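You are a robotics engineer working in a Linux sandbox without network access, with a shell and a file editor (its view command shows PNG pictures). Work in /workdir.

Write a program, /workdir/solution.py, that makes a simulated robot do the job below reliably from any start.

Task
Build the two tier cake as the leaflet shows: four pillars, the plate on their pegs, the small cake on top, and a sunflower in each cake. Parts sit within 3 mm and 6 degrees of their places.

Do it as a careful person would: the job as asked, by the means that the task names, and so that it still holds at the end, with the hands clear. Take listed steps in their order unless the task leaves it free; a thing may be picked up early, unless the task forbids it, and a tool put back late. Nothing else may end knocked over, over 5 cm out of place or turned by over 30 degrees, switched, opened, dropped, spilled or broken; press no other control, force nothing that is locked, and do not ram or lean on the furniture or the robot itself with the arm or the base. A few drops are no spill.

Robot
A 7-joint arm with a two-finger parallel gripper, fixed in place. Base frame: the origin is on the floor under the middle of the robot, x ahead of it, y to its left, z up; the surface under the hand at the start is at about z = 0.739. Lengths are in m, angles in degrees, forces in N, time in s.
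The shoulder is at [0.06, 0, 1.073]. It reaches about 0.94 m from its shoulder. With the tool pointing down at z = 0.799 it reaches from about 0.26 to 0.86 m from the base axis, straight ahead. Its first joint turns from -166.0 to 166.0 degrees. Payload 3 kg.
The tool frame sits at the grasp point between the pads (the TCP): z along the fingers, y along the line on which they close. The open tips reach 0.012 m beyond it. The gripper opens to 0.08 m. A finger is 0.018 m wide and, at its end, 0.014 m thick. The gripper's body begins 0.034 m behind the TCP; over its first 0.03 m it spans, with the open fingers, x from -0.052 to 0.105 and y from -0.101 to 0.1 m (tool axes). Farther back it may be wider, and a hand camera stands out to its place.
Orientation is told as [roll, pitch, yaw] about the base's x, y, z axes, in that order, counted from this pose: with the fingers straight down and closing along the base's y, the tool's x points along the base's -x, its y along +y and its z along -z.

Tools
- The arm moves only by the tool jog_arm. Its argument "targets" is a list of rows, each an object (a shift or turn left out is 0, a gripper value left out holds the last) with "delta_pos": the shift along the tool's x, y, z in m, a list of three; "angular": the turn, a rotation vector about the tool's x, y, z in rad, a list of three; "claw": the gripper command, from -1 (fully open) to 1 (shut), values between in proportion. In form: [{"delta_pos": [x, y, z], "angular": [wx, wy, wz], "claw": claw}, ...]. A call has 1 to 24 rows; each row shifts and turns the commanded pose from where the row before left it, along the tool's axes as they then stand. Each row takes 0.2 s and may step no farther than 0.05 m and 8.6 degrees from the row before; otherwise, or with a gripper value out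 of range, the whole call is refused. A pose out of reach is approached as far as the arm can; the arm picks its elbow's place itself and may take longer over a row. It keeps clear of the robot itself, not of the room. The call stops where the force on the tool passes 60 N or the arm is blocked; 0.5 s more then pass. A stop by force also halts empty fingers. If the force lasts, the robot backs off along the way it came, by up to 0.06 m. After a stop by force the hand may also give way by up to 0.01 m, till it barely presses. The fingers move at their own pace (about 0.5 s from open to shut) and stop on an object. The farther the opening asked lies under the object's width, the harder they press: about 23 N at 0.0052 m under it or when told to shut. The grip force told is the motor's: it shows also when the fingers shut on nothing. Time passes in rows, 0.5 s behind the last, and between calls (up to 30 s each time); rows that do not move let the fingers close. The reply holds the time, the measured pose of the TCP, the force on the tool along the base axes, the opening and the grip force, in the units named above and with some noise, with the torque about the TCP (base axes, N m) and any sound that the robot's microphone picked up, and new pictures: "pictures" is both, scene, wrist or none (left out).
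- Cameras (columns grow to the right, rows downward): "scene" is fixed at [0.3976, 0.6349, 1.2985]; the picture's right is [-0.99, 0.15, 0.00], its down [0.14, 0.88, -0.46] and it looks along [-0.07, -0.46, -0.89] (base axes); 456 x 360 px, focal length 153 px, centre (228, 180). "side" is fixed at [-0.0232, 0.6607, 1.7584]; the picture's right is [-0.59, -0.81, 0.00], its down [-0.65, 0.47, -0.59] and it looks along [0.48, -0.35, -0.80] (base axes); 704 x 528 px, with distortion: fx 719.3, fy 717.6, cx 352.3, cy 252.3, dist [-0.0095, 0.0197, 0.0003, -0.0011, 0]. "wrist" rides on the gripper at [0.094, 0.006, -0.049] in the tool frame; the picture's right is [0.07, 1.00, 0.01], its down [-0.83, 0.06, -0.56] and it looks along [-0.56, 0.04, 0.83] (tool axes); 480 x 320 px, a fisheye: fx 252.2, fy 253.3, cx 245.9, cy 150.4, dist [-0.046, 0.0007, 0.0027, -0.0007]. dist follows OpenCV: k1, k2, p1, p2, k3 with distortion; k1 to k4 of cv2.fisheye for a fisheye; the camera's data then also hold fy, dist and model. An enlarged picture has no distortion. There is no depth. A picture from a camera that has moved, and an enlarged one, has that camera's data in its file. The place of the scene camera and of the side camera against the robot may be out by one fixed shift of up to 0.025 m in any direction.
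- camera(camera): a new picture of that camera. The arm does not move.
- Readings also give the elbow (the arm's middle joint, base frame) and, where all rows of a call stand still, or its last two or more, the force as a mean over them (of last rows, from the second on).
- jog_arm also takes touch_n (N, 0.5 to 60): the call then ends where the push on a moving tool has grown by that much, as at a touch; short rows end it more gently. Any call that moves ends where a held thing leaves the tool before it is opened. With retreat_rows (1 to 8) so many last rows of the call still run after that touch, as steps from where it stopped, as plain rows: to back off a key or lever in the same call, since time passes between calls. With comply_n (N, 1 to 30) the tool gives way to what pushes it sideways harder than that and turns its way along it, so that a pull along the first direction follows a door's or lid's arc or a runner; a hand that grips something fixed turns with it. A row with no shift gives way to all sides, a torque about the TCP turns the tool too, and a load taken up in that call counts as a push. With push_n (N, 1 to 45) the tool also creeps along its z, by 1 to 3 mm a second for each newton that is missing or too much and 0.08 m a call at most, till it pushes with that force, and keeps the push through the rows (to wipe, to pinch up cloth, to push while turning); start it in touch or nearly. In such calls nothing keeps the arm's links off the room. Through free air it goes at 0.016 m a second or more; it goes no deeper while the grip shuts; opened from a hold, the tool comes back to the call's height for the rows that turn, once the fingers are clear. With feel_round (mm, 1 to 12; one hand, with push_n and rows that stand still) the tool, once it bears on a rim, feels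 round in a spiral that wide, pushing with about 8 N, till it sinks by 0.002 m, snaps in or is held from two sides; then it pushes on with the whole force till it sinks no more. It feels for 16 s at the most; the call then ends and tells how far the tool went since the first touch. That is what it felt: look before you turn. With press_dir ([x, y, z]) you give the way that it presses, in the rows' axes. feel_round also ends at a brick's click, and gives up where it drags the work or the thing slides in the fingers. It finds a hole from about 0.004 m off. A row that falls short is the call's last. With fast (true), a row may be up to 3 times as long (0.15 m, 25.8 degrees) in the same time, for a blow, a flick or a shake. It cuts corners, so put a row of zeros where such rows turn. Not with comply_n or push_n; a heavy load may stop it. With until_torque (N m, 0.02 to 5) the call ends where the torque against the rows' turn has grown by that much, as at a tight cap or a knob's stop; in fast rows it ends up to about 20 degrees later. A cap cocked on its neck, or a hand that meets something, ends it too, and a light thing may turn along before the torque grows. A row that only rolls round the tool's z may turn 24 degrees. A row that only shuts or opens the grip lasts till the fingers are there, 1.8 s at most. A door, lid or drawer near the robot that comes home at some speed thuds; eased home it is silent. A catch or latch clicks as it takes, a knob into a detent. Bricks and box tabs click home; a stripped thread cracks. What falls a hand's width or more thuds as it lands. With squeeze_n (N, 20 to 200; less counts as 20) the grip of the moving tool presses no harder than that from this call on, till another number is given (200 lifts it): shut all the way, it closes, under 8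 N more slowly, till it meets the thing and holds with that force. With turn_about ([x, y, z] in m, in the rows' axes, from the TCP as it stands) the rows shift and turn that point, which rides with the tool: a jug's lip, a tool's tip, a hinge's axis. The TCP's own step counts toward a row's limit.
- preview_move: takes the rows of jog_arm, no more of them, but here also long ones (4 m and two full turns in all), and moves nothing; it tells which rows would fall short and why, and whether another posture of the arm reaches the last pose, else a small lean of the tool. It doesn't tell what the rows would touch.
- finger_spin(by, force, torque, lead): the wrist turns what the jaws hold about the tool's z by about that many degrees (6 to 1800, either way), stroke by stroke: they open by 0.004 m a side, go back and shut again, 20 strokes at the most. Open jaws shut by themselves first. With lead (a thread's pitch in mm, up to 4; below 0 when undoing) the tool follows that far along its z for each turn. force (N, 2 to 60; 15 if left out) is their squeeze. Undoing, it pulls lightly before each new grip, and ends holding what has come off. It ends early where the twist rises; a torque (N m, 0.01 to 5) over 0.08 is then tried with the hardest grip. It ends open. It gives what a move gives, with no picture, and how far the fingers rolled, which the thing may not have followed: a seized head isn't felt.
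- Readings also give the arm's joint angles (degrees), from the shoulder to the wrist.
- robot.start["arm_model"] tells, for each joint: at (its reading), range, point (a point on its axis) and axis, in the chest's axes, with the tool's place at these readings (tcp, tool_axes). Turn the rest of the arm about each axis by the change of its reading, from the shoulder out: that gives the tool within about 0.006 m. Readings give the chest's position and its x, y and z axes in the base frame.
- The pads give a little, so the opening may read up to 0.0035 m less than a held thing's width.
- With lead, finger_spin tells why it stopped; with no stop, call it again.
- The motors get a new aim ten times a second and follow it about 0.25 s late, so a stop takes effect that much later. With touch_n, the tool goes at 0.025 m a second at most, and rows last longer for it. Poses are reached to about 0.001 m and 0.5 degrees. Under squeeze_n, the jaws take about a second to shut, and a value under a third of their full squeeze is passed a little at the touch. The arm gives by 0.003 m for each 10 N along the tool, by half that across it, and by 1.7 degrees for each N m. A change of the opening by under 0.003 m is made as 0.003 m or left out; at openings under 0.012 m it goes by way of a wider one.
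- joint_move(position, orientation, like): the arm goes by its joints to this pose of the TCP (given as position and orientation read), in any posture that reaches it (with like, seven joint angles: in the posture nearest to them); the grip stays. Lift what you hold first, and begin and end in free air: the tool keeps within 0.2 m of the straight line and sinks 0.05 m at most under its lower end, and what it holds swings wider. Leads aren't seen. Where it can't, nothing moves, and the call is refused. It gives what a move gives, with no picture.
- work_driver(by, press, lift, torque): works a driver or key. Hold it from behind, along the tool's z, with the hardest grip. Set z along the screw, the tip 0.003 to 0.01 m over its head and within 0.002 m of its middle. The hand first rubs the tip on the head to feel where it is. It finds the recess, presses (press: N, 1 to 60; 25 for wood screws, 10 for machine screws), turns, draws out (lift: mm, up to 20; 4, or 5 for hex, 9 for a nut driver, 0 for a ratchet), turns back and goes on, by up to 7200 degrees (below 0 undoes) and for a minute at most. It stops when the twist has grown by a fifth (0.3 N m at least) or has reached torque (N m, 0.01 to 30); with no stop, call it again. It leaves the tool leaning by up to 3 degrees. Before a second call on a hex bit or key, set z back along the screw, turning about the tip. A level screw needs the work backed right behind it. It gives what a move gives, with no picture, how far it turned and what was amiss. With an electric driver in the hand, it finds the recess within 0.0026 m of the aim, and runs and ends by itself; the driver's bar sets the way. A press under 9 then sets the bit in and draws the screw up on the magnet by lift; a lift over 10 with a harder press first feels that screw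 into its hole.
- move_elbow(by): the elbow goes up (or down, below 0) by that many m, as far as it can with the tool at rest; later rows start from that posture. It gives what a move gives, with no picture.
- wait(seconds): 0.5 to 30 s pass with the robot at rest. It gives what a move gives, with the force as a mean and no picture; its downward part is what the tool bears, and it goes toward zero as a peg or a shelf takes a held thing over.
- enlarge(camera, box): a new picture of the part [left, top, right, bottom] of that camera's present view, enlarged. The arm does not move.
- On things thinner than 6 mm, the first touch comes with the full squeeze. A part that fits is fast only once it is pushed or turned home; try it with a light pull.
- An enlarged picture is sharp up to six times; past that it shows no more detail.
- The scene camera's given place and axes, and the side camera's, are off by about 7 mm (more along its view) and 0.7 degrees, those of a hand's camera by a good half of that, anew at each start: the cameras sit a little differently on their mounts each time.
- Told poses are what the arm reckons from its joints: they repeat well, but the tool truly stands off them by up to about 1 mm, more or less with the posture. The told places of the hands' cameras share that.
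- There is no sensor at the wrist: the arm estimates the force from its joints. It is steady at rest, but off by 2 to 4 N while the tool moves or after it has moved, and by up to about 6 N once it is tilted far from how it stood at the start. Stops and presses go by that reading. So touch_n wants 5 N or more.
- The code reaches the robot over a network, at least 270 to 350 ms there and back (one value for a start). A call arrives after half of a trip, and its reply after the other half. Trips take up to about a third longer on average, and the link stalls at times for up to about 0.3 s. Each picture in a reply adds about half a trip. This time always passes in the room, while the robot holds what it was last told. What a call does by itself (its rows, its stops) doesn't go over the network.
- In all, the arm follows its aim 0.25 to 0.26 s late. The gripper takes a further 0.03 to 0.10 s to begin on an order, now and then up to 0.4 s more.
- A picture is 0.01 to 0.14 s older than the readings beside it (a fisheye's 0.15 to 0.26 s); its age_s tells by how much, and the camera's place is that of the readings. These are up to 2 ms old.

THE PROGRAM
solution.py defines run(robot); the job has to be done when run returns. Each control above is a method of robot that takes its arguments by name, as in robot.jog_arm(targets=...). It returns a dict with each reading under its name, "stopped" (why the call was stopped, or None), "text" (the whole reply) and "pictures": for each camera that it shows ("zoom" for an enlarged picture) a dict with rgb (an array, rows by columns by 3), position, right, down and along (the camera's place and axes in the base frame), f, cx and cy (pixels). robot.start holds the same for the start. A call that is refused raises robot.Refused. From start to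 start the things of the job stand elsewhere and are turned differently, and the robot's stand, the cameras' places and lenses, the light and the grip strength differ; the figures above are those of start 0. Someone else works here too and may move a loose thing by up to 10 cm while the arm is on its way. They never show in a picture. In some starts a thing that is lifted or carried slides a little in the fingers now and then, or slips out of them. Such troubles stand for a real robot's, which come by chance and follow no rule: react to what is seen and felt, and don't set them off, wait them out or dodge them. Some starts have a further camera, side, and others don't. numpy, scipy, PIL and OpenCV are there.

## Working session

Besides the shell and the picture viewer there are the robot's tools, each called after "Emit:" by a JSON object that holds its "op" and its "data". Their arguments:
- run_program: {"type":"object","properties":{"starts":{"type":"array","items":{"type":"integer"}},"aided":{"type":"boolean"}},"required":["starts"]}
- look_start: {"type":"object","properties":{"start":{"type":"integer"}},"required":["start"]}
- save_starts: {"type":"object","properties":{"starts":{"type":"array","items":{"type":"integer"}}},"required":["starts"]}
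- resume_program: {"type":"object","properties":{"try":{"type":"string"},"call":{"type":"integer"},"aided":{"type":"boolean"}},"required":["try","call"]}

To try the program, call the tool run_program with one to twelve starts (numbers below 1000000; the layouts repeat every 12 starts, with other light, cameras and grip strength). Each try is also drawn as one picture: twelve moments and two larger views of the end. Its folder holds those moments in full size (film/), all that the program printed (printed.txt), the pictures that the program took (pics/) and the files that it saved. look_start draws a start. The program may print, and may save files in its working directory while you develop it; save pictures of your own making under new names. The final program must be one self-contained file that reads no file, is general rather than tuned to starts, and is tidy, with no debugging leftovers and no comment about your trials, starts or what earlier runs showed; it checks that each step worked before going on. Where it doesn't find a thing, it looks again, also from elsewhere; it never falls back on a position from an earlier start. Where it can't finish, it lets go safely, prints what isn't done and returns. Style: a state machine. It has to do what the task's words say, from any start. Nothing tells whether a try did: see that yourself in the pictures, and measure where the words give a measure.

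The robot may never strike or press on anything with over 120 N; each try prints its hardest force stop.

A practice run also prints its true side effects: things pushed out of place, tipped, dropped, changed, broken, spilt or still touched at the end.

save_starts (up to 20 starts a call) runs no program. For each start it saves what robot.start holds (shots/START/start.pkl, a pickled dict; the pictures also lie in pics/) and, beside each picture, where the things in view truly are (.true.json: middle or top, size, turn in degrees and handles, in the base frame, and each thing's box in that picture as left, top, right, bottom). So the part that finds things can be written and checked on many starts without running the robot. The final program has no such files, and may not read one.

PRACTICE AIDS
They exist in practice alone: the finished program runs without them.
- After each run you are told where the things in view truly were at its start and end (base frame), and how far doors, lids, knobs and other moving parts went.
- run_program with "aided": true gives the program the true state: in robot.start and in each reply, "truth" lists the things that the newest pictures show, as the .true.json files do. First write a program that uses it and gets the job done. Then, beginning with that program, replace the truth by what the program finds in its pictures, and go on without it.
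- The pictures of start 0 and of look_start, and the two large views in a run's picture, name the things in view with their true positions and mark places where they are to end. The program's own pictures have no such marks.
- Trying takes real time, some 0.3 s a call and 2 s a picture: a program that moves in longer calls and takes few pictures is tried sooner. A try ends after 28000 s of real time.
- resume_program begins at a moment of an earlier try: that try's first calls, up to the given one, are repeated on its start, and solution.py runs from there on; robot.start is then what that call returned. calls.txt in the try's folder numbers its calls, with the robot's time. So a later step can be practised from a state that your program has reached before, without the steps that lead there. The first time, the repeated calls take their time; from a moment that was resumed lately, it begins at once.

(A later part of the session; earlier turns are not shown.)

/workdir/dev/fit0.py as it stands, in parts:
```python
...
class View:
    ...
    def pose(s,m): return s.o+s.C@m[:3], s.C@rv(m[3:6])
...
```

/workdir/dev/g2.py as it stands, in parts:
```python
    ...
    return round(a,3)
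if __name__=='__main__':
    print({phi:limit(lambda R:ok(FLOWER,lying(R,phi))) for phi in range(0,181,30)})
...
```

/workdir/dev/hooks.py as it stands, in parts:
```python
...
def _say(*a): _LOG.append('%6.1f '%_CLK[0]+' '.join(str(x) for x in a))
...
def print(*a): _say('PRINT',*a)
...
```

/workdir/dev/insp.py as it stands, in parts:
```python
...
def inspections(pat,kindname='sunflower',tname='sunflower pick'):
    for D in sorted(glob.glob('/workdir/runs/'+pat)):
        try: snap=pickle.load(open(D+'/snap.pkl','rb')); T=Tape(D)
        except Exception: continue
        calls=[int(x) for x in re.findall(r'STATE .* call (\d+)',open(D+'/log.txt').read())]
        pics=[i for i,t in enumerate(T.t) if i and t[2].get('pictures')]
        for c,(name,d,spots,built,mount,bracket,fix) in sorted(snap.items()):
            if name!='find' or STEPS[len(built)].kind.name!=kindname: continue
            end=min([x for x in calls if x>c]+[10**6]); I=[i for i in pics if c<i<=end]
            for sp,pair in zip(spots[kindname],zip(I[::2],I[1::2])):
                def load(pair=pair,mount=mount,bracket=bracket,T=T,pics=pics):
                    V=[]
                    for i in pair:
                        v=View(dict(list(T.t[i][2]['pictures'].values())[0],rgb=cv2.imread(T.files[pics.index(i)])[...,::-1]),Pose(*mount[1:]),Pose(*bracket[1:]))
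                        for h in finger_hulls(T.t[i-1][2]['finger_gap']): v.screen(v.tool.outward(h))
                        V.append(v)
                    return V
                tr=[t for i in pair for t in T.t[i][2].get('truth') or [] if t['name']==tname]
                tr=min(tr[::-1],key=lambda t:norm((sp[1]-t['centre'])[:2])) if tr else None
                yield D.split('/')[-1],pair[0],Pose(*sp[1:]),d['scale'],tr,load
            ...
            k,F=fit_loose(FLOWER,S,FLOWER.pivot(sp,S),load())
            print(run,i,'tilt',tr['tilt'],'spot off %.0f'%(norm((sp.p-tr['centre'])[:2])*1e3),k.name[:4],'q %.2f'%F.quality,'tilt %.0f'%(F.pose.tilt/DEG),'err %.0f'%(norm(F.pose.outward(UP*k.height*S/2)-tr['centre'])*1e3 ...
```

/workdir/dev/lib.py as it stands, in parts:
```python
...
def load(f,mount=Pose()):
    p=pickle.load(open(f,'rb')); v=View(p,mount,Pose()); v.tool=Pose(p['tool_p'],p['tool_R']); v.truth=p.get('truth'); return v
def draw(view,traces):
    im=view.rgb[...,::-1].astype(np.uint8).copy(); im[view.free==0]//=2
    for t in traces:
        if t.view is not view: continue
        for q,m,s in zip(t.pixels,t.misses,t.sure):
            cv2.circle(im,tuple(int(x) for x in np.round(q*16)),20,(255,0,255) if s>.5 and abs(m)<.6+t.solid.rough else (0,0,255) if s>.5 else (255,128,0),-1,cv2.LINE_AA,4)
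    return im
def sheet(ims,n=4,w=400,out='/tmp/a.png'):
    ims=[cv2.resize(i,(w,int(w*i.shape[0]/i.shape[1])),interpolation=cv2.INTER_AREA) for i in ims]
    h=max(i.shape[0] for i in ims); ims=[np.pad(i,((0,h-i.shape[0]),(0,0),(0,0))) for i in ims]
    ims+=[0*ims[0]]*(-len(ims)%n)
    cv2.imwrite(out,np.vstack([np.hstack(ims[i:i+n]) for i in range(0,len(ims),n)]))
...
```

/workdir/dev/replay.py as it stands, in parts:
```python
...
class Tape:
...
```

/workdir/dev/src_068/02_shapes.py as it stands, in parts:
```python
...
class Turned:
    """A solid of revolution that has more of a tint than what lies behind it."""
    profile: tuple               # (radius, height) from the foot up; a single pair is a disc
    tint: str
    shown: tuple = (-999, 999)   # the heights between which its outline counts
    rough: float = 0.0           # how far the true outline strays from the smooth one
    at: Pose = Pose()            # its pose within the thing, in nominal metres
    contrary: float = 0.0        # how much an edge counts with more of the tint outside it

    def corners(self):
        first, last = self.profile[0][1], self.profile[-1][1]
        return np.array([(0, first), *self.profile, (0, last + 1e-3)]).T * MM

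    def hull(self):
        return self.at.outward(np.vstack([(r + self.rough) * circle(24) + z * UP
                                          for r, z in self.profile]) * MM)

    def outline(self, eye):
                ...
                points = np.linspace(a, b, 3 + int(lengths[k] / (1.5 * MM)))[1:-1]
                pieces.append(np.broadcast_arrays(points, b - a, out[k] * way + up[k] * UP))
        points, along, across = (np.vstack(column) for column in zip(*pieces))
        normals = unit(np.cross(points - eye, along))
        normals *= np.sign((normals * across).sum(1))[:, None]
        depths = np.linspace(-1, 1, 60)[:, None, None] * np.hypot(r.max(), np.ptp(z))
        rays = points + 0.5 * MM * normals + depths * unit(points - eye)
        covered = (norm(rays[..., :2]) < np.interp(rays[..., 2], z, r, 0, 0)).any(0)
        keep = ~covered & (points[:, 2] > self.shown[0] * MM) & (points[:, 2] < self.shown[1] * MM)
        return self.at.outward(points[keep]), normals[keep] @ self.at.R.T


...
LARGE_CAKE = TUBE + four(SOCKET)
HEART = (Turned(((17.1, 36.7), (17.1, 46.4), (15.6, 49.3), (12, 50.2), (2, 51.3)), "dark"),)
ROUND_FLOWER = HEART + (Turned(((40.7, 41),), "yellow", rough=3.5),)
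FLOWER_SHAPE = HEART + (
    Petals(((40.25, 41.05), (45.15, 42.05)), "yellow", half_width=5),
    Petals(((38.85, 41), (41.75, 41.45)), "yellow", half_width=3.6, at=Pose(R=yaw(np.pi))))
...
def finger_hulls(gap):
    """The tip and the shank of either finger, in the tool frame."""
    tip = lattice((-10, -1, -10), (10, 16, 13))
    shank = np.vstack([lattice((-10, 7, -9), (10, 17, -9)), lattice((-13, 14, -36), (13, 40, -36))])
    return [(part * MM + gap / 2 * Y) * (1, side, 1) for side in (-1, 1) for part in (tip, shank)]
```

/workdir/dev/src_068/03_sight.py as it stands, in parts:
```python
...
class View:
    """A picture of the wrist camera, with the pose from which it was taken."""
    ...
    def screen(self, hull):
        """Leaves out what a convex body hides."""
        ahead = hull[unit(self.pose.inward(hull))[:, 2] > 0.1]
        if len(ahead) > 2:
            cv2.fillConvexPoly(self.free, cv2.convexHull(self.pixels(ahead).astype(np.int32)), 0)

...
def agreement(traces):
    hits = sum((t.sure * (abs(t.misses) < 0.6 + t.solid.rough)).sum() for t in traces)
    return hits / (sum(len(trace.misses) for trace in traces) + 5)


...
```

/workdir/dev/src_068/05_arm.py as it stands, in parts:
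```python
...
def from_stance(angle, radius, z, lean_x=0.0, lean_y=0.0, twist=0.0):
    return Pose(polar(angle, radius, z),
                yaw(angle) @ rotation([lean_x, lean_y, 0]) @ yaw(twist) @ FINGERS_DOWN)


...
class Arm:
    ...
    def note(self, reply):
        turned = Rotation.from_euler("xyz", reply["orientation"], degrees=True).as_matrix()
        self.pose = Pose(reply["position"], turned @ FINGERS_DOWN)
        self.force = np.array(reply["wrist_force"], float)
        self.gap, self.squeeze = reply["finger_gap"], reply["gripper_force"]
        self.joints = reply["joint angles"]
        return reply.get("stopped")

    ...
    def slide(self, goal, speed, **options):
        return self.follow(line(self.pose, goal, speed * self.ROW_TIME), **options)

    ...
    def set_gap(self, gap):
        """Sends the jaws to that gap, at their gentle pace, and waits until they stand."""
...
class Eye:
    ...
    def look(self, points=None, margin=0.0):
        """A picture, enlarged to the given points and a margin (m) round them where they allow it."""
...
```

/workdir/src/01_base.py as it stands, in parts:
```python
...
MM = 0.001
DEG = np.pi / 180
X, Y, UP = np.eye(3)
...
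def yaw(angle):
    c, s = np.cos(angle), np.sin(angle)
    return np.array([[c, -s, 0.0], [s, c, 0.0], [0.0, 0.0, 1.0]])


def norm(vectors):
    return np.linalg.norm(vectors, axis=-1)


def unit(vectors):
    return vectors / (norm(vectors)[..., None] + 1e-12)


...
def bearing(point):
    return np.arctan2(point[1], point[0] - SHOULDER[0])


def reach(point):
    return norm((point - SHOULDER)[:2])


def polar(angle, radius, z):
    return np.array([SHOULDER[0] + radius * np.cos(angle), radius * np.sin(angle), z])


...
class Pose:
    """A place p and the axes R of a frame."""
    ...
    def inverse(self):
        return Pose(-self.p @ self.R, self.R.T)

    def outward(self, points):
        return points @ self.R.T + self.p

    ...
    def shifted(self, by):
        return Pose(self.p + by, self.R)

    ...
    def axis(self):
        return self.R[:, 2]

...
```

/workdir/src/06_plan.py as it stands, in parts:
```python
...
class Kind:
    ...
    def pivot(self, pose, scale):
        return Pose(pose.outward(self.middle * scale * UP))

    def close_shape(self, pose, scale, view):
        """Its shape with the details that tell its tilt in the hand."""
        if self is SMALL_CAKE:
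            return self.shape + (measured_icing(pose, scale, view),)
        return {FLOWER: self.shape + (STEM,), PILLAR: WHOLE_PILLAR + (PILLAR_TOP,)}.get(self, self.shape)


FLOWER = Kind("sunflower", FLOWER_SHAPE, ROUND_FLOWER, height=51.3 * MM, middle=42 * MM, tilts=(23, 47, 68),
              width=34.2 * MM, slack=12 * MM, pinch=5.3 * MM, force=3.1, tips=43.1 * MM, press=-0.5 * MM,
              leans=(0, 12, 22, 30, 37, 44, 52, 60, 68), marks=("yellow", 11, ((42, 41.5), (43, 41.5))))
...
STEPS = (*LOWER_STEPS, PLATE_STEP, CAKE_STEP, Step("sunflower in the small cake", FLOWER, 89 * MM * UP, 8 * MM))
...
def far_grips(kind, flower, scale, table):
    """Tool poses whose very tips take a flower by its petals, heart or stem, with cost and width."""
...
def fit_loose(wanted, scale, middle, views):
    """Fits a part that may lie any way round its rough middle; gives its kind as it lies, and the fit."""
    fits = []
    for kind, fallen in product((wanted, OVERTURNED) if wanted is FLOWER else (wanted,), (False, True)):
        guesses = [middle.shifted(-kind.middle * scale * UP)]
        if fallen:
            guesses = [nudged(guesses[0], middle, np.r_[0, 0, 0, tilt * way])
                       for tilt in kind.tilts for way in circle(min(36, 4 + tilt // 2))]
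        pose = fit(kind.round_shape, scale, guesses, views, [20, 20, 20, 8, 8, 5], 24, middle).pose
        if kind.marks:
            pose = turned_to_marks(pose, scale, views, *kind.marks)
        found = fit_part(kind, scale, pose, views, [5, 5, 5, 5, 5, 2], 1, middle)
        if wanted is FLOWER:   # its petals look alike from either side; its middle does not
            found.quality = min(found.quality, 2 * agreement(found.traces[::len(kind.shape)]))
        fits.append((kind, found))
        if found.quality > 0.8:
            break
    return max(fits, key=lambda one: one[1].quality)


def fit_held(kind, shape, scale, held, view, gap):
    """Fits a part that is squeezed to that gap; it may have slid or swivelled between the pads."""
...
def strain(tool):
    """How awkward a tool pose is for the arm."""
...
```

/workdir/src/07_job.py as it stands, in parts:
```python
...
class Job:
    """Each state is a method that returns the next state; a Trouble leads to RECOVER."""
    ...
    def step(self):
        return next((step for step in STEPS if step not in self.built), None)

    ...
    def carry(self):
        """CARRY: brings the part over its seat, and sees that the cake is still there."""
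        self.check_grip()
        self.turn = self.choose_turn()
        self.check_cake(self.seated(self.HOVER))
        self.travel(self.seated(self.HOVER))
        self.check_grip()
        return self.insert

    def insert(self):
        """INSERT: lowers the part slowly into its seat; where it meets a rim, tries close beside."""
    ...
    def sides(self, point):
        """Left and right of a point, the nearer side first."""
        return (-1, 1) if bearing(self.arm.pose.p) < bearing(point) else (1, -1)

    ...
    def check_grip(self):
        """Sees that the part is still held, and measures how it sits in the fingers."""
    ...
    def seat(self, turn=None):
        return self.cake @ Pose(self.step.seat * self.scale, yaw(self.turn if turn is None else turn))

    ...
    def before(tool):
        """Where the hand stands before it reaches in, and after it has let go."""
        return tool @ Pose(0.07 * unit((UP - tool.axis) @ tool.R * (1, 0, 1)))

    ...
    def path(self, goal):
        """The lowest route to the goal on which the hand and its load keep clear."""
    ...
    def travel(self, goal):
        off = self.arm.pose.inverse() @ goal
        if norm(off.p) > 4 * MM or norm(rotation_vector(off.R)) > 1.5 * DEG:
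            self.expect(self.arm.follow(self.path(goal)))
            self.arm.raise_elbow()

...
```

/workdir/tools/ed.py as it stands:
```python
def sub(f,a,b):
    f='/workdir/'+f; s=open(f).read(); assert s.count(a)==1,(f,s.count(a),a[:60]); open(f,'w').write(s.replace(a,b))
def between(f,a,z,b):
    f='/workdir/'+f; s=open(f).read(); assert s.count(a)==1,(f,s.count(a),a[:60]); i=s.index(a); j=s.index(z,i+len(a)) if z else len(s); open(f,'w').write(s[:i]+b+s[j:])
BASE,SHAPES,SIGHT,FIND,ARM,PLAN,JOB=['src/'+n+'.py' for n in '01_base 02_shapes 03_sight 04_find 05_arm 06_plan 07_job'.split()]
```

View /tmp/a.png

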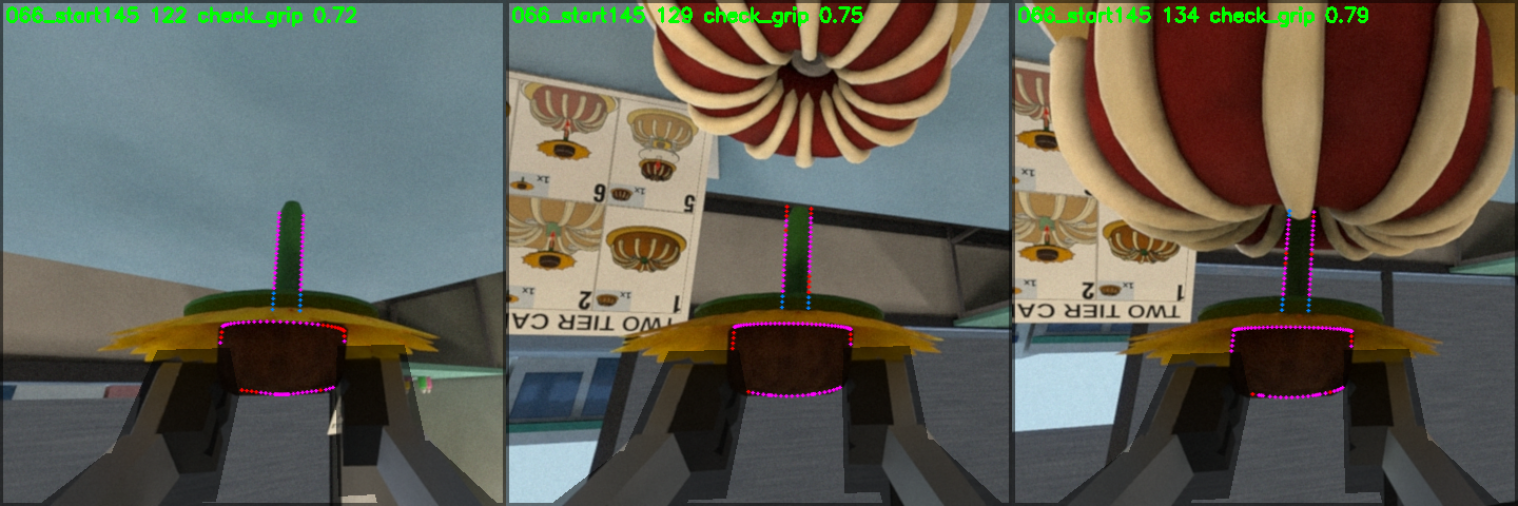

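```bash
cd /workdir && cat > dev/g4.py <<'E'
import sys; sys.path.insert(0,'/workdir/dev'); exec(open('/workdir/dev/lib.py').read())
from replay import *
D='/workdir/runs/070_start142'; T=Tape(D); snap=pickle.load(open(D+'/snap.pkl','rb'))
pics=[i for i,t in enumerate(T.t) if i and t[2].get('pictures')]; files=T.files[-len(pics):]
ims=[]
for c,(name,d,spots,built,mount,bracket,fix) in sorted(snap.items()):
    if name!='insert': continue
    k=min(j for j,i in enumerate(pics) if i>=c)
    for j in (k,k+2):
        i=pics[j]
        v=View(dict(list(T.t[i][2]['pictures'].values())[0],rgb=cv2.imread(files[j])[...,::-1]),Pose(*mount[1:]),Pose(*bracket[1:]))
        gap=T.t[i-1][2]['finger_gap']
        for h in finger_hulls(gap): v.screen(v.tool.outward(h))
        for shape in (FLOWER_SHAPE,FLOWER.close_shape(0,0,0)):
            F=fit_held(FLOWER,shape,d['scale'],Pose(*d['held'][1:]),v,gap+.0005); print(i,len(shape),'q %.2f'%F.quality,F.pose.p*1e3,[(len(t.sure),round(agreement([t]),2)) for t in F.traces])
        ims.append(draw(v,F.traces))
sheet(ims[:4],4,380)
E
python dev/g4.py | sed 's/np.float64//g' | cut -c1-190 | head -8
```

```text
113 3 q 0.45 [576.85 218.22 999.97] [(60, np.float32(0.01)), (113, np.float32(0.57)), (114, np.float32(0.53))]
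113 4 q 0.52 [575.96 219.66 999.28] [(60, np.float32(0.02)), (106, np.float32(0.61)), (114, np.float32(0.53)), (78, np.float32(0.67))]
124 3 q 0.25 [579.95 217.57 928.58] [(57, np.float32(0.0)), (70, np.float32(0.42)), (71, np.float32(0.26))]
124 4 q 0.18 [580.01 217.57 928.61] [(57, np.float32(0.0)), (70, np.float32(0.43)), (71, np.float32(0.26)), (82, np.float32(0.0))]
217 3 q 0.50 [ 579.29  216.3  1000.31] [(59, np.float32(0.03)), (114, np.float32(0.61)), (112, np.float32(0.6))]
217 4 q 0.61 [ 578.88  216.11 1000.27] [(60, np.float32(0.05)), (114, np.float32(0.61)), (112, np.float32(0.6)), (76, np.float32(0.94))]
230 3 q 0.27 [578.23 215.03 925.13] [(61, np.float32(0.03)), (114, np.float32(0.33)), (112, np.float32(0.32))]
230 4 q 0.21 [578.23 215.02 925.12] [(61, np.float32(0.03)), (114, np.float32(0.33)), (112, np.float32(0.32)), (78, np.float32(0.0))]
```

View /tmp/a.png

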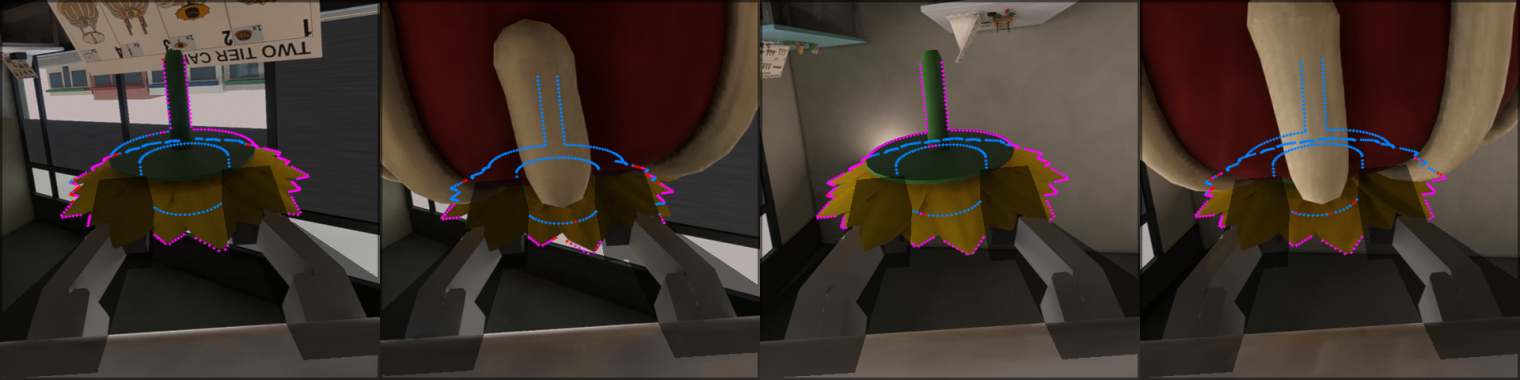

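```bash
cd /workdir && python - <<'E'
import sys; sys.path.insert(0,'tools')
from ed import *
sub(PLAN,"2 * agreement(found.traces[::len(kind.shape)])","0.35 + agreement(found.traces[::len(kind.shape)])")
sub(SHAPES,'''    contrary: float = 0.0        # how much an edge counts with more of the tint outside it
''','''    contrary: float = 0.0        # how much an edge counts with more of the tint outside it
    horizon: float = -np.inf     # the rest of the thing hides it from an eye below this height
''')
sub(SHAPES,'''        keep = ~covered & (points[:, 2] > self.shown[0] * MM) & (points[:, 2] < self.shown[1] * MM)
''','''        keep = ~covered & (points[:, 2] > self.shown[0] * MM) & (points[:, 2] < self.shown[1] * MM)
        keep &= eye[2] > self.horizon * MM
''')
sub(SHAPES,'''(2, 51.3)), "dark"),)''','''(2, 51.3)), "dark", horizon=10),)''')
sub(JOB,'''            self.check_grip()
            left =''','''            with suppress(Trouble):   # its seat may hide it from where the camera is now
                self.check_grip()
            left =''')
E
cat > /tmp/h.py <<'E'

_TR=[(0.92,5),(0.925,-35),(0.93,-75),(0.908,-115),(0.935,-85),(0.89,-40),(0.87,0)]
_pick=Job.pick
def pick(s):
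    if reach(s.part.p)>0.845 and not getattr(s,'_drawn',0) or not _TR: return _pick(s)
    s._drawn=0
    R,phi=_TR.pop(0); b=42*DEG
    P=Pose(s.part.p,yaw(b+phi*DEG-np.arctan2(s.part.axis[1],s.part.axis[0]))@s.part.R)
    P=P.shifted((polar(b,R,0)-P.outward(25.6*MM*UP))*(1,1,0)); M=s.part@P.inverse()
    c,t=min(((strain(t)+c+strain(M@t),t) for t,c,w in far_grips(FLOWER,P,s.scale,s.table) if w<.01),key=lambda o:o[0])
    _say('TEST',R,phi,c)
    if c==np.inf: s._drawn=1; return s.pick
    a=s.arm; a.set_gap(.021); s.travel(s.before(M@t)); a.slide(M@t@Pose(.002*UP),.015); a.set_gap(.002); a.slide(t.shifted(.002*UP),.02); a.set_gap(.021); a.slide(s.before(a.pose),.04)
    return s.sweep
Job.pick=pick
_dn=Job.draw_near
def draw_near(s): s._drawn=1; s.troubles=0; return _dn(s)
Job.draw_near=draw_near
E
./mr 066_start142 489 /tmp/h.py; python dev/g4.py | sed 's/np.float32//g' | cut -c1-190 | head -8
```

```text
113 3 q 0.56 [576.84 218.21 999.97] [(0, np.float64(0.0)), (113, (0.57)), (114, (0.53))]
113 4 q 0.62 [575.96 219.66 999.27] [(0, np.float64(0.0)), (106, (0.61)), (114, (0.53)), (78, (0.67))]
124 3 q 0.36 [580.01 217.53 928.63] [(0, np.float64(0.0)), (69, (0.44)), (71, (0.26))]
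124 4 q 0.20 [577.52 217.15 926.06] [(0, np.float64(0.0)), (95, (0.32)), (96, (0.22)), (80, (0.0))]
217 3 q 0.62 [ 579.28  216.32 1000.32] [(0, np.float64(0.0)), (114, (0.61)), (112, (0.6))]
217 4 q 0.71 [ 578.88  216.11 1000.27] [(0, np.float64(0.0)), (114, (0.61)), (112, (0.6)), (76, (0.94))]
230 3 q 0.43 [577.7  217.48 927.88] [(0, np.float64(0.0)), (76, (0.46)), (76, (0.37))]
230 4 q 0.25 [578.34 214.99 925.11] [(0, np.float64(0.0)), (114, (0.33)), (112, (0.32)), (78, (0.0))]
```

Emit:
{"op": "resume_program", "data": {"try": "066_start142", "call": 489, "aided": true}}

```text
start 142: the program ran to its end; ended at 2414 s after 905 calls; force stops 0; side effects: none; picture: runs/071_start142/film.png
truly, at the start (base frame, m): large lemon ring cake middle [0.577, 0.217, 0.786], turned -110.0 degrees; white cake pillar middle [0.467, 0.437, 0.793], turned 42.0 degrees; white cake pillar middle [0.52, 0.439, 0.793], turned 103.0 degrees; white cake pillar middle [0.573, 0.441, 0.793], turned 85.0 degrees; white cake pillar middle [0.627, 0.443, 0.793], turned -151.0 degrees; sunflower pick middle [0.481, 0.674, 0.764], turned 177.0 degrees; white separator plate middle [0.608, -0.085, 0.757], turned 100.0 degrees; red velvet top tier middle [0.42, -0.134, 0.794], turned 103.0 degrees; sunflower pick middle [0.692, 0.633, 0.764], turned 162.0 degrees; pillar block middle [0.547, 0.44, 0.757], turned -88.0 degrees; flower block middle [0.519, 0.571, 0.757], turned -59.0 degrees
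truly, at the end (base frame, m): large lemon ring cake middle [0.577, 0.217, 0.786], turned -110.0 degrees; white cake pillar middle [0.55, 0.275, 0.851], turned 97.0 degrees; white cake pillar middle [0.604, 0.16, 0.851], turned 48.0 degrees; white cake pillar middle [0.519, 0.191, 0.851], turned -170.0 degrees; sunflower pick middle [0.578, 0.218, 0.827], turned 174.0 degrees; white separator plate middle [0.577, 0.217, 0.914], turned 160.0 degrees; red velvet top tier middle [0.576, 0.218, 0.93], turned 153.0 degrees; sunflower pick middle [0.754, 0.631, 0.758], turned 132.0 degrees; round riser middle [0.43, -0.142, 0.752], turned -98.0 degrees
```

```bash
cd /workdir && tools/fl 071_start142 | head -48
```

```text
 943.4 PRINT pick: the arm does not reach far enough for the sunflower
 943.4 STATE draw_near 
 963.2  [0.684, 0.651, 0.761] yaw -167.0 tilt 44 
 969.5  [0.669, 0.572, 0.762] yaw -167.0 tilt 44 
 971.1  [0.672, 0.574, 0.758] yaw -167.0 tilt 47 
 984.1 TEST 0.92 5 1.851901093929234
1002.0  [0.665, 0.59, 0.765] yaw -171.0 tilt 23 
1008.1  [0.75, 0.628, 0.768] yaw 132.0 tilt 23 
1009.7  [0.754, 0.631, 0.76] yaw 132.0 tilt 39 
1013.6  [0.754, 0.631, 0.758] yaw 132.0 tilt 47 
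1154.6 PRINT find: no sunflower is in sight
1316.4 PRINT find: no sunflower is in sight
1474.0 PRINT find: no sunflower is in sight
1624.7 PRINT find: no sunflower is in sight
1787.2 PRINT find: no sunflower is in sight
1957.8 PRINT find: no sunflower is in sight
2074.6 PRINT find: no sunflower is in sight
2233.3 PRINT find: no sunflower is in sight
2404.9 PRINT find: no sunflower is in sight
2413.7 PRINT not done: 
```

```bash
cd /workdir && grep "SPOTS sun" runs/071_start142/log.txt | cut -c1-150 | head -4; sed -n '/SPOTS sun/,/PRINT/p' runs/071_start142/log.txt | grep inspect | head -8 | cut -c1-160; cat > dev/g5.py <<'E'
import sys; sys.path.insert(0,'/workdir/dev'); exec(open('/workdir/dev/lib.py').read())
from replay import *
D='/workdir/runs/'+sys.argv[1]; T=Tape(D); snap=pickle.load(open(D+'/snap.pkl','rb'))
pics=[i for i,t in enumerate(T.t) if i and t[2].get('pictures')]; files=T.files[-len(pics):]
c=[c for c,s in sorted(snap.items()) if s[0]=='find'][int(sys.argv[2])]
k=min(j for j,i in enumerate(pics) if i>c)
sheet([cv2.imread(files[k+int(j)]) for j in sys.argv[3:]],4,380)
E
python dev/g5.py 071_start142 2 -4 -2 0 1
```

```text
 911.2   SPOTS sunflower [[684, 609, 1000], [678, 618, 738], [465, 201, 756], [492, 144, 756]]
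1076.6   SPOTS sunflower [[684, 609, 1000], [735, 615, 738], [468, 201, 756], [495, 144, 756]]
1238.9   SPOTS sunflower [[684, 609, 1000], [735, 615, 738], [465, 201, 756], [495, 144, 756]]
1405.6   SPOTS sunflower [[684, 609, 1000], [735, 615, 738], [495, 144, 756]]
 932.2   fit5 inspect q 0.05 p [ 676.51  575.55 1061.29] tilt [ -1.96 -29.12] hd -2.3 17.1:0.00/171 40.7:0.09/225 moved [-13.21 -32.24  61.53]
 932.2   fit6 inspect q 0.02 p [ 677.9   574.85 1063.93] tilt [ -2.68 -35.31] hd 28.2 17.1:0.00/169 40.25:0.02/233 38.85:0.03/242 moved [ 1.39 -0.7   2.64]
 932.2   fit10 inspect q 0.12 p [ 669.38  573.38 1032.62] tilt [-61.06  -1.52] hd 0.3 17.1:0.00/88 40.7:0.16/250 moved [-20.33 -51.07  29.46]
 932.2   fit11 inspect q 0.07 p [ 668.03  575.65 1034.49] tilt [-60.86   0.57] hd 5.5 17.1:0.22/88 40.25:0.02/132 38.85:0.02/132 moved [-1.36  2.26  1.87]
 932.2   fit15 inspect q 0.14 p [ 662.4   588.87 1026.89] tilt [1.37 8.88] hd -0.2 27.2:0.07/184 40.7:0.18/250 moved [-27.32 -18.92  -5.36]
 932.2   fit16 inspect q 0.05 p [ 661.02  587.8  1027.88] tilt [4.38 8.61] hd 2.1 27.2:0.05/184 40.25:0.02/260 38.85:0.08/264 moved [-1.38 -1.07  0.99]
 932.2   fit17 inspect q 0.15 p [ 657.51  579.88 1036.52] tilt [ 2.55 16.74] hd -0.1 27.2:0.06/184 40.7:0.21/250 moved [-32.2  -31.88   3.47]
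 932.2   fit18 inspect q 0.07 p [ 656.47  579.6  1037.56] tilt [ 2.9  16.87] hd 4.7 27.2:0.06/184 40.25:0.03/264 38.85:0.11/264 moved [-1.04 -0.28  1.04]
```

View /tmp/a.png

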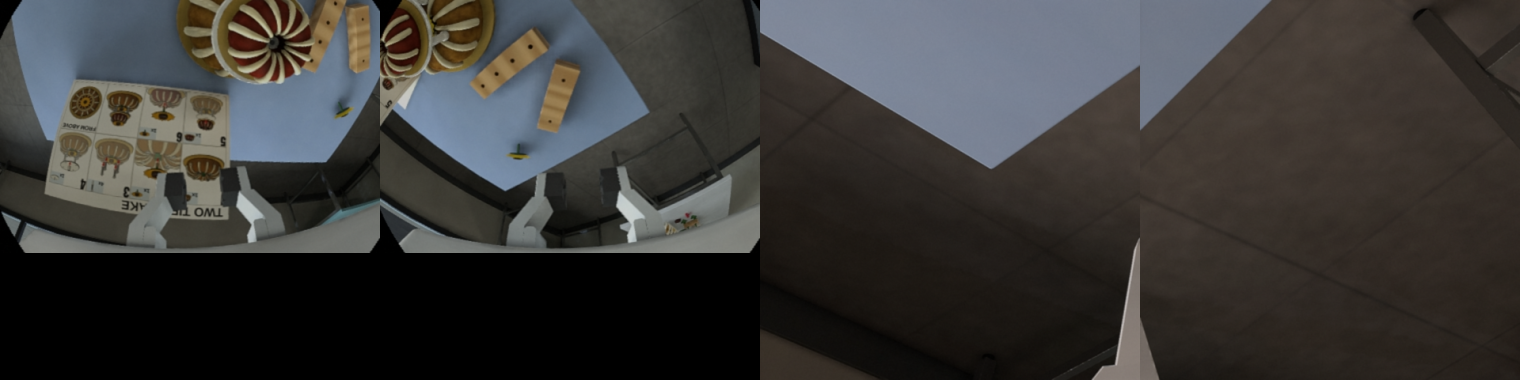

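```bash
cd /workdir && python - <<'E'
import sys; sys.path.insert(0,'tools')
from ed import *
between(JOB,'''        if self.lost:
''','''        return self.find
''','''        if self.lost:
            spots = self.spots[self.step.kind] + [self.seat()]
            spots.sort(key=lambda spot: norm((spot.p - self.lost.p)[:2]))
            self.spots[self.step.kind] = spots + [self.part]
''')
between(JOB,'''        for beyond in (-0.08, 0.06):''','''        self.part = found.pose
''','''        aslant = np.clip(reach(middle.p) - 0.08, 0.36, 0.7), 0, 0
        overhead = np.clip(reach(middle.p) - 0.04, 0.5, 0.84), -25 * DEG, 170 * DEG
        height = max(self.table + self.CLEAR, middle.p[2] + 0.18)
        for radius, lean, twist in (overhead, aslant) if self.troubles % 2 else (aslant, overhead):
            views = []
            for side in self.sides(middle.p):
                angle = min(bearing(middle.p), 110 * DEG - 0.12 / radius) + side * 0.12 / radius
                self.travel(from_stance(angle, radius, height, 0, lean, twist))
                views.append(self.eye.look(middle.p[None], around + 0.025))
            self.kind, found = fit_loose(kind, self.scale, middle, views)
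            if found.quality > 0.6:
                break
''')
E
sed -i 's/^_TR=.*/_TR=[(0.902,5),(0.912,-35),(0.925,-75),(0.912,-115),(0.935,-85),(0.88,-40),(0.86,0)]/; s/s.troubles=0; return _dn/s.troubles=1; return _dn/' /tmp/h.py; ./mr 066_start142 489 /tmp/h.py
```

```text
(no output)
```

Emit:
{"op": "resume_program", "data": {"try": "066_start142", "call": 489, "aided": true}}

```text
start 142: the program ran to its end; ended at 3806 s after 1527 calls; force stops 0; side effects: none; picture: runs/072_start142/film.png
truly, at the start (base frame, m): large lemon ring cake middle [0.577, 0.217, 0.786], turned -110.0 degrees; white cake pillar middle [0.467, 0.437, 0.793], turned 42.0 degrees; white cake pillar middle [0.52, 0.439, 0.793], turned 103.0 degrees; white cake pillar middle [0.573, 0.441, 0.793], turned 85.0 degrees; white cake pillar middle [0.627, 0.443, 0.793], turned -151.0 degrees; sunflower pick middle [0.481, 0.674, 0.764], turned 177.0 degrees; white separator plate middle [0.608, -0.085, 0.757], turned 100.0 degrees; red velvet top tier middle [0.42, -0.134, 0.794], turned 103.0 degrees; sunflower pick middle [0.692, 0.633, 0.764], turned 162.0 degrees; pillar block middle [0.547, 0.44, 0.757], turned -88.0 degrees; flower block middle [0.519, 0.571, 0.757], turned -59.0 degrees
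truly, at the end (base frame, m): large lemon ring cake middle [0.577, 0.217, 0.786], turned -110.0 degrees; white cake pillar middle [0.55, 0.275, 0.851], turned 97.0 degrees; white cake pillar middle [0.604, 0.16, 0.851], turned 48.0 degrees; white cake pillar middle [0.519, 0.191, 0.851], turned -170.0 degrees; sunflower pick middle [0.578, 0.218, 0.827], turned 174.0 degrees; white separator plate middle [0.577, 0.217, 0.914], turned 160.0 degrees; red velvet top tier middle [0.576, 0.218, 0.93], turned 153.0 degrees; sunflower pick middle [0.577, 0.217, 0.951], turned -148.0 degrees
```

```bash
cd /workdir && cat > tools/fl2.py <<'E'
import re,sys,math
last=''
for l in open('/workdir/runs/%s/log.txt'%sys.argv[1]):
    m=re.search(r'true sunflower pick \[(\S+), (\S+), (\S+)\] yaw \S+ tilt (\d+)',l)
    if m: last='R %.3f t%s'%(math.hypot(float(m[1])-.06,float(m[2])),m[4])
    if re.search(r'PRINT|CRASH|TEST|STATE draw',l): print(' '.join(l.split())[:75].replace('PRINT ','').replace('sunflower in the small cake',''),'|',last)
E
python tools/fl2.py 072_start142
```

```text
928.9 pick: the arm does not reach far enough for the sunflower | 
928.9 STATE draw_near  call 66 | 
977.7 TEST 0.902 5 -3.2320262275238583 | R 0.840 t47
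1270.2 find: no sunflower is in sight | R 0.904 t47
1493.0 find: no sunflower is in sight | R 0.904 t47
1740.2 find: no sunflower is in sight | R 0.904 t47
1977.5 pick: the arm does not reach far enough for the sunflower | R 0.904 t47
1977.5 STATE draw_near  call 592 | R 0.904 t47
1994.3 draw_near: the arm was stopped: stopped in row 21: the force o | R 0.902 t47
2258.8 TEST 0.912 -35 3.2280831343465475 | R 0.902 t47
2392.6 pick: the arm does not reach far enough for the sunflower | R 0.933 t47
2392.6 STATE draw_near  call 812 | R 0.933 t47
2435.0 TEST 0.925 -75 1.7630653156348624 | R 0.862 t47
2567.0 pick: the arm does not reach far enough for the sunflower | R 0.930 t47
2567.0 STATE draw_near  call 902 | R 0.930 t47
2612.3 TEST 0.912 -115 4.930417377470895 | R 0.864 t47
2741.7 pick: the arm does not reach far enough for the sunflower | R 0.908 t47
2741.7 STATE draw_near  call 992 | R 0.908 t47
2786.7 TEST 0.935 -85 7.451001667836482 | R 0.842 t47
2919.7 pick: the arm does not reach far enough for the sunflower | R 0.926 t47
2919.7 STATE draw_near  call 1083 | R 0.926 t47
2963.8 TEST 0.88 -40 -4.550754805617294 | R 0.842 t47
3092.3 pick: the arm does not reach far enough for the sunflower | R 0.885 t47
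3092.3 STATE draw_near  call 1173 | R 0.885 t47
3139.7 TEST 0.86 0 -4.479046155584537 | R 0.824 t47
3422.4 find: no sunflower is in sight | R 0.868 t47
3668.3 pick: the arm does not reach far enough for the sunflower | R 0.868 t47
3668.3 STATE draw_near  call 1463 | R 0.868 t47
3802.8 done:  | R 0.561 t0
3805.8 the cake is built | R 0.561 t0
```

```bash
cd /workdir && grep "SPOTS sun" runs/072_start142/log.txt | cut -c1-150 | sed -n '2,6p;12,13p'; grep "true sunfl" runs/072_start142/log.txt | sed -n 7,9p; tools/lg 072_start142 "^1977.5 STATE draw" "PRINT" | cut -c1-170; python dev/g5.py 072_start142 2 -4 -3 -2 0
```

```text
1090.3   SPOTS sunflower [[711, 588, 738], [578, 217, 925], [465, 201, 756], [495, 144, 756], [678, 556, 740]]
1354.9   SPOTS sunflower [[711, 588, 738], [578, 217, 925], [492, 141, 756], [676, 585, 797]]
1565.9   SPOTS sunflower [[711, 591, 738], [578, 217, 925], [468, 201, 756], [495, 144, 756], [723, 615, 787]]
1821.4   SPOTS sunflower [[711, 588, 738], [578, 217, 925], [474, 204, 756], [495, 144, 756], [711, 593, 768]]
2083.7   SPOTS sunflower [[708, 588, 738], [578, 217, 925], [468, 201, 756], [492, 144, 756], [723, 599, 734]]
3245.7   SPOTS sunflower [[699, 549, 738], [578, 217, 925], [465, 201, 756], [495, 144, 756], [684, 523, 741]]
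3511.6   SPOTS sunflower [[699, 549, 738], [578, 217, 925], [465, 201, 756], [492, 144, 756], [705, 536, 752]]
1994.3     true sunflower pick [0.728, 0.606, 0.758] yaw 137.0 tilt 47 [0.709, 0.806]
2278.8     true sunflower pick [0.738, 0.624, 0.761] yaw 107.0 tilt 40 [0.71, 0.812]
2282.7     true sunflower pick [0.755, 0.618, 0.766] yaw 66.0 tilt 40 [0.715, 0.817]

1977.5 STATE draw_near sunflower in the small cake call 592
1983.3 #594 3 {'squeeze_n': 20} [0.489 0.5531 1.0475] [-0.2 0.0 52.4] F [0.6 -1.9 0.8] gap 0.0208 0.0 |0.0208 0.1
1989.2 #596 19 [0.6908 0.5597 0.8478] [36.4 0.5 -33.0] F [-0.7 -2.6 -0.3] gap 0.0208 0.0
1994.3 #597 24 t9 [0.7075 0.5874 0.8018] [36.4 1.0 -32.4] F [0.5 -3.0 -0.4] gap 0.0208 0.0 TOUCH r21
1994.3 true sunflower pick [0.728 0.606 0.758] yaw 137.0 tilt 47 [0.709 0.806]
1994.3 PRINT draw_near: the arm was stopped: TOUCH r21
```

View /tmp/a.png

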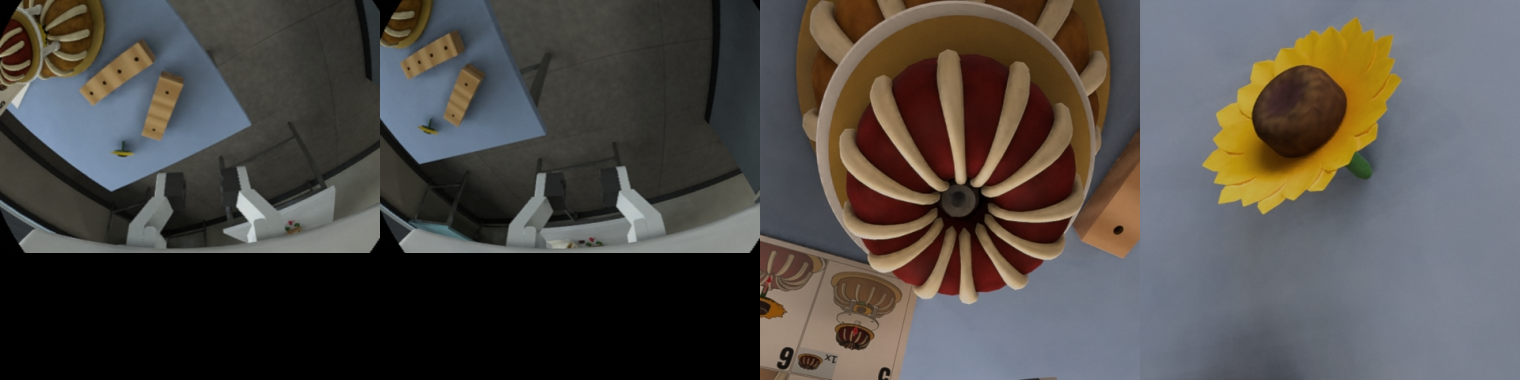

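```bash
cd /workdir && grep -E "inspect q (0.[5-9]|1.0).* 40.25" runs/072_start142/log.txt | sed -E 's/ +/ /g; s/moved.*//; s/ inspect//' | cut -c1-150; cat > dev/g6.py <<'E'
import sys,re; sys.path.insert(0,'/workdir/dev'); exec(open('/workdir/dev/lib.py').read())
from replay import Tape
def cases(pat):
    for D in sorted(glob.glob('/workdir/runs/'+pat)):
        try: snap=pickle.load(open(D+'/snap.pkl','rb')); T=Tape(D)
        except Exception: continue
        calls=[int(x) for x in re.findall(r'STATE .* call (\d+)',open(D+'/log.txt').read())]
        pics=[i for i,t in enumerate(T.t) if i and t[2].get('pictures')]; files=T.files[-len(pics):]; seen=set()
        for c,(name,d,spots,built,mount,bracket,fix) in sorted(snap.items()):
            if name!='find' or STEPS[len(built)].kind is not FLOWER or not spots['sunflower']: continue
            pair=[i for i in pics if c<i][:2]; sp=Pose(*spots['sunflower'][0][1:])
            tr=[t for i in pair for t in T.t[i][2].get('truth') or [] if t['name']=='sunflower pick']
            if not tr or len(pair)<2: continue
            tr=min(tr[::-1],key=lambda t:norm((sp.p-t['centre'])[:2]))
            key=(tuple(np.round(tr['centre'],2)),round(T.t[pair[0]-1][2]['orientation'][1]/20))
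            if tr['tilt']<15 or norm(sp.p+.03*UP-tr['centre'])>.1 or key in seen: continue
            seen.add(key)
            yield D.split('/')[-1],pair[0],sp,d['scale'],tr,[(list(T.t[i][2]['pictures'].values())[0],files[pics.index(i)],T.t[i-1][2]['finger_gap']) for i in pair],mount,bracket
def views(P,mount,bracket):
    V=[]
    for p,f,gap in P:
        v=View(dict(p,rgb=cv2.imread(f)[...,::-1]),Pose(*mount[1:]),Pose(*bracket[1:]))
        for h in finger_hulls(gap): v.screen(v.tool.outward(h))
        V.append(v)
    return V
if __name__=='__main__':
    for run,i,sp,S,tr,P,mount,bracket in cases(sys.argv[1]):
        V=views(P,mount,bracket); k,F=fit_loose(FLOWER,S,FLOWER.pivot(sp,S),V)
        print(run[:3]+run[9:],i,'t',tr['tilt'],'off %.0f'%(norm((sp.p-tr['centre'])[:2])*1e3),k.name[:2],'q %.2f'%F.quality,'t %.0f'%(F.pose.tilt/DEG),'err %.0f'%(norm(F.pose.outward(UP*k.height*S/2)-tr['centre'])*1e3),'cos',' '.join('%.2f'%(unit(v.pose.p-F.pose.p)@F.pose.axis) for v in V),flush=True)
E
python - <<'E'
import sys; sys.path.insert(0,'tools')
from ed import *
sub(PLAN,"[20, 20, 20, 8, 8, 5], 24, middle).pose","[20, 20, 20, 8, 8, 5], 24 + 18 * fallen, middle).pose")
E
time python dev/g6.py '0[5-7]*'
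```

```text
 928.9 fit11 q 0.71 p [685.11 625.78 738.48] tilt [-45.33 1.22] hd 14.4 17.1:0.74/177 40.25:0.75/72 38.85:0.50/67 
 977.7 fit25 q 0.95 p [678.39 556.01 740.23] tilt [-46.1 -9.4] hd 27.6 17.1:0.97/169 40.25:0.93/264 38.85:0.94/264 
1476.0 fit259 q 0.59 p [721.6 597.05 735.79] tilt [-26.56 24.91] hd 34.2 17.1:0.59/175 40.25:0.00/0 38.85:0.00/0 
1977.5 fit547 q 0.61 p [722.88 598.86 733.68] tilt [-26.16 25.34] hd 10.5 17.1:0.61/175 40.25:0.00/0 38.85:0.00/0 
2258.8 fit696 q 0.97 p [717.56 591.75 740.88] tilt [-34.43 31.69] hd 6.2 17.1:0.95/169 40.25:0.94/264 38.85:0.98/264 
2392.6 fit702 q 0.91 p [739.18 627.74 741.78] tilt [19.27 42.79] hd 33.3 17.1:0.88/183 40.25:0.91/132 38.85:0.89/132 
2435.0 fit709 q 0.97 p [705.45 558.14 741.03] tilt [14. 44.53] hd 7.2 17.1:0.96/170 40.25:0.94/264 38.85:0.98/264 
2612.3 fit725 q 0.98 p [701.55 568.45 741.06] tilt [18.29 43. ] hd 1.7 17.1:0.97/169 40.25:0.94/264 38.85:0.98/264 
2741.7 fit731 q 0.97 p [713.97 636.19 741.14] tilt [37.55 27.95] hd 4.2 17.1:0.96/164 40.25:0.94/264 38.85:0.98/264 
2786.7 fit738 q 0.98 p [667.7 566.77 741.03] tilt [ 4.33 46.44] hd 16.0 17.1:0.96/171 40.25:0.94/258 38.85:0.98/264 
2919.7 fit749 q 0.98 p [724.09 637.08 741.37] tilt [20.74 41.83] hd 27.8 17.1:0.97/169 40.25:0.94/264 38.85:0.98/264 
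2963.8 fit756 q 0.98 p [676.72 556.24 740.99] tilt [ 4.31 46.43] hd 16.0 17.1:0.97/170 40.25:0.94/264 38.85:0.98/264 
3092.3 fit767 q 0.98 p [702.94 591.17 740.94] tilt [ 3.77 46.5 ] hd 16.7 17.1:0.97/171 40.25:0.94/264 38.85:0.98/264 
3139.7 fit774 q 0.97 p [683.81 523.32 740.93] tilt [11.75 45.16] hd 6.8 17.1:0.94/168 40.25:0.94/264 38.85:0.98/264 
3668.3 fit1036 q 0.57 p [714.58 556.56 729.64] tilt [-41.49 30. ] hd 15.6 17.1:0.57/183 40.25:0.00/0 38.85:0.00/0 
3668.3 fit1041 q 0.74 p [704.67 553.08 742.39] tilt [-41.25 29.59] hd 9.7 17.1:0.74/181 40.25:0.00/0 38.85:0.00/0 
3715.2 fit1055 q 0.98 p [680.54 486.33 740.54] tilt [-34.39 31.66] hd 32.4 17.1:0.95/168 40.25:0.95/264 38.85:0.98/264 
05089 157 t 180 off 22 ov q 0.99 t 0 err 2 cos 0.84 0.85
05089 231 t 47 off 41 su q 0.95 t 47 err 2 cos 0.74 0.41
05090 414 t 47 off 23 su q 0.84 t 47 err 3 cos 0.71 0.40
05095 471 t 47 off 30 su q 0.87 t 47 err 1 cos 0.27 0.24
056102 404 t 47 off 25 su q 0.86 t 47 err 3 cos 0.71 0.39
056105 479 t 47 off 19 su q 0.88 t 47 err 1 cos 0.36 0.67
056108 159 t 47 off 16 su q 0.98 t 47 err 2 cos 0.50 0.85
057112 495 t 180 off 23 ov q 0.97 t 0 err 2 cos 0.75 0.76
057114 155 t 47 off 17 su q 0.97 t 47 err 1 cos 0.84 0.51
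057114 545 t 47 off 36 ov q 0.37 t 47 err 31 cos 0.61 0.25
059126 398 t 47 off 16 su q 0.92 t 47 err 0 cos 0.71 0.38
059127 164 t 47 off 27 su q 0.92 t 45 err 1 cos 0.28 0.30
066138 407 t 47 off 18 su q 0.93 t 47 err 1 cos 0.72 0.40
067148 154 t 180 off 18 ov q 0.95 t 0 err 3 cos 0.85 0.84
067148 232 t 47 off 42 su q 0.95 t 47 err 3 cos 0.95 0.73
067150 405 t 47 off 21 su q 0.86 t 47 err 2 cos 0.71 0.38
067156 164 t 47 off 14 su q 0.18 t 75 err 70 cos -0.01 -0.17
069167 470 t 47 off 19 su q 0.18 t 31 err 19 cos 0.40 0.40
070142 88 t 47 off 26 su q 0.96 t 47 err 2 cos 0.25 0.54
070142 191 t 47 off 20 su q 0.96 t 47 err 2 cos 0.25 0.53
071142 88 t 47 off 27 su q 0.96 t 47 err 1 cos 0.25 0.53
072142 63 t 47 off 26 su q 0.71 t 45 err 2 cos 0.13 0.33
072142 82 t 47 off 26 su q 0.95 t 47 err 2 cos 0.47 0.86
072142 156 t 47 off 27 su q 0.97 t 47 err 3 cos 0.62 0.68
072142 291 t 47 off 27 ov q 0.40 t 47 err 26 cos 0.02 0.04
072142 809 t 47 off 28 su q 0.91 t 47 err 2 cos 0.47 0.21
072142 828 t 47 off 14 su q 0.97 t 47 err 3 cos 0.58 0.89
072142 898 t 47 off 24 su q 0.97 t 47 err 2 cos 0.90 0.54
072142 919 t 47 off 13 su q 0.98 t 47 err 2 cos 0.57 0.90
072142 989 t 47 off 21 su q 0.97 t 47 err 3 cos 0.93 0.54
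072142 1009 t 47 off 8 su q 0.98 t 47 err 3 cos 0.64 0.86
072142 1080 t 47 off 24 su q 0.98 t 47 err 2 cos 0.89 0.54
072142 1099 t 47 off 8 su q 0.98 t 47 err 3 cos 0.88 0.63
072142 1170 t 47 off 29 su q 0.98 t 47 err 3 cos 0.86 0.61
072142 1191 t 47 off 27 su q 0.97 t 47 err 2 cos 0.57 0.88
072142 1262 t 47 off 26 su q 0.97 t 47 err 2 cos 0.57 0.72
072142 1398 t 47 off 26 su q 0.10 t 19 err 36 cos 0.58 0.64
072142 1480 t 47 off 26 su q 0.98 t 47 err 3 cos 0.75 0.66
real	1m5.785s
user	1m4.592s
sys	0m0.849s
```

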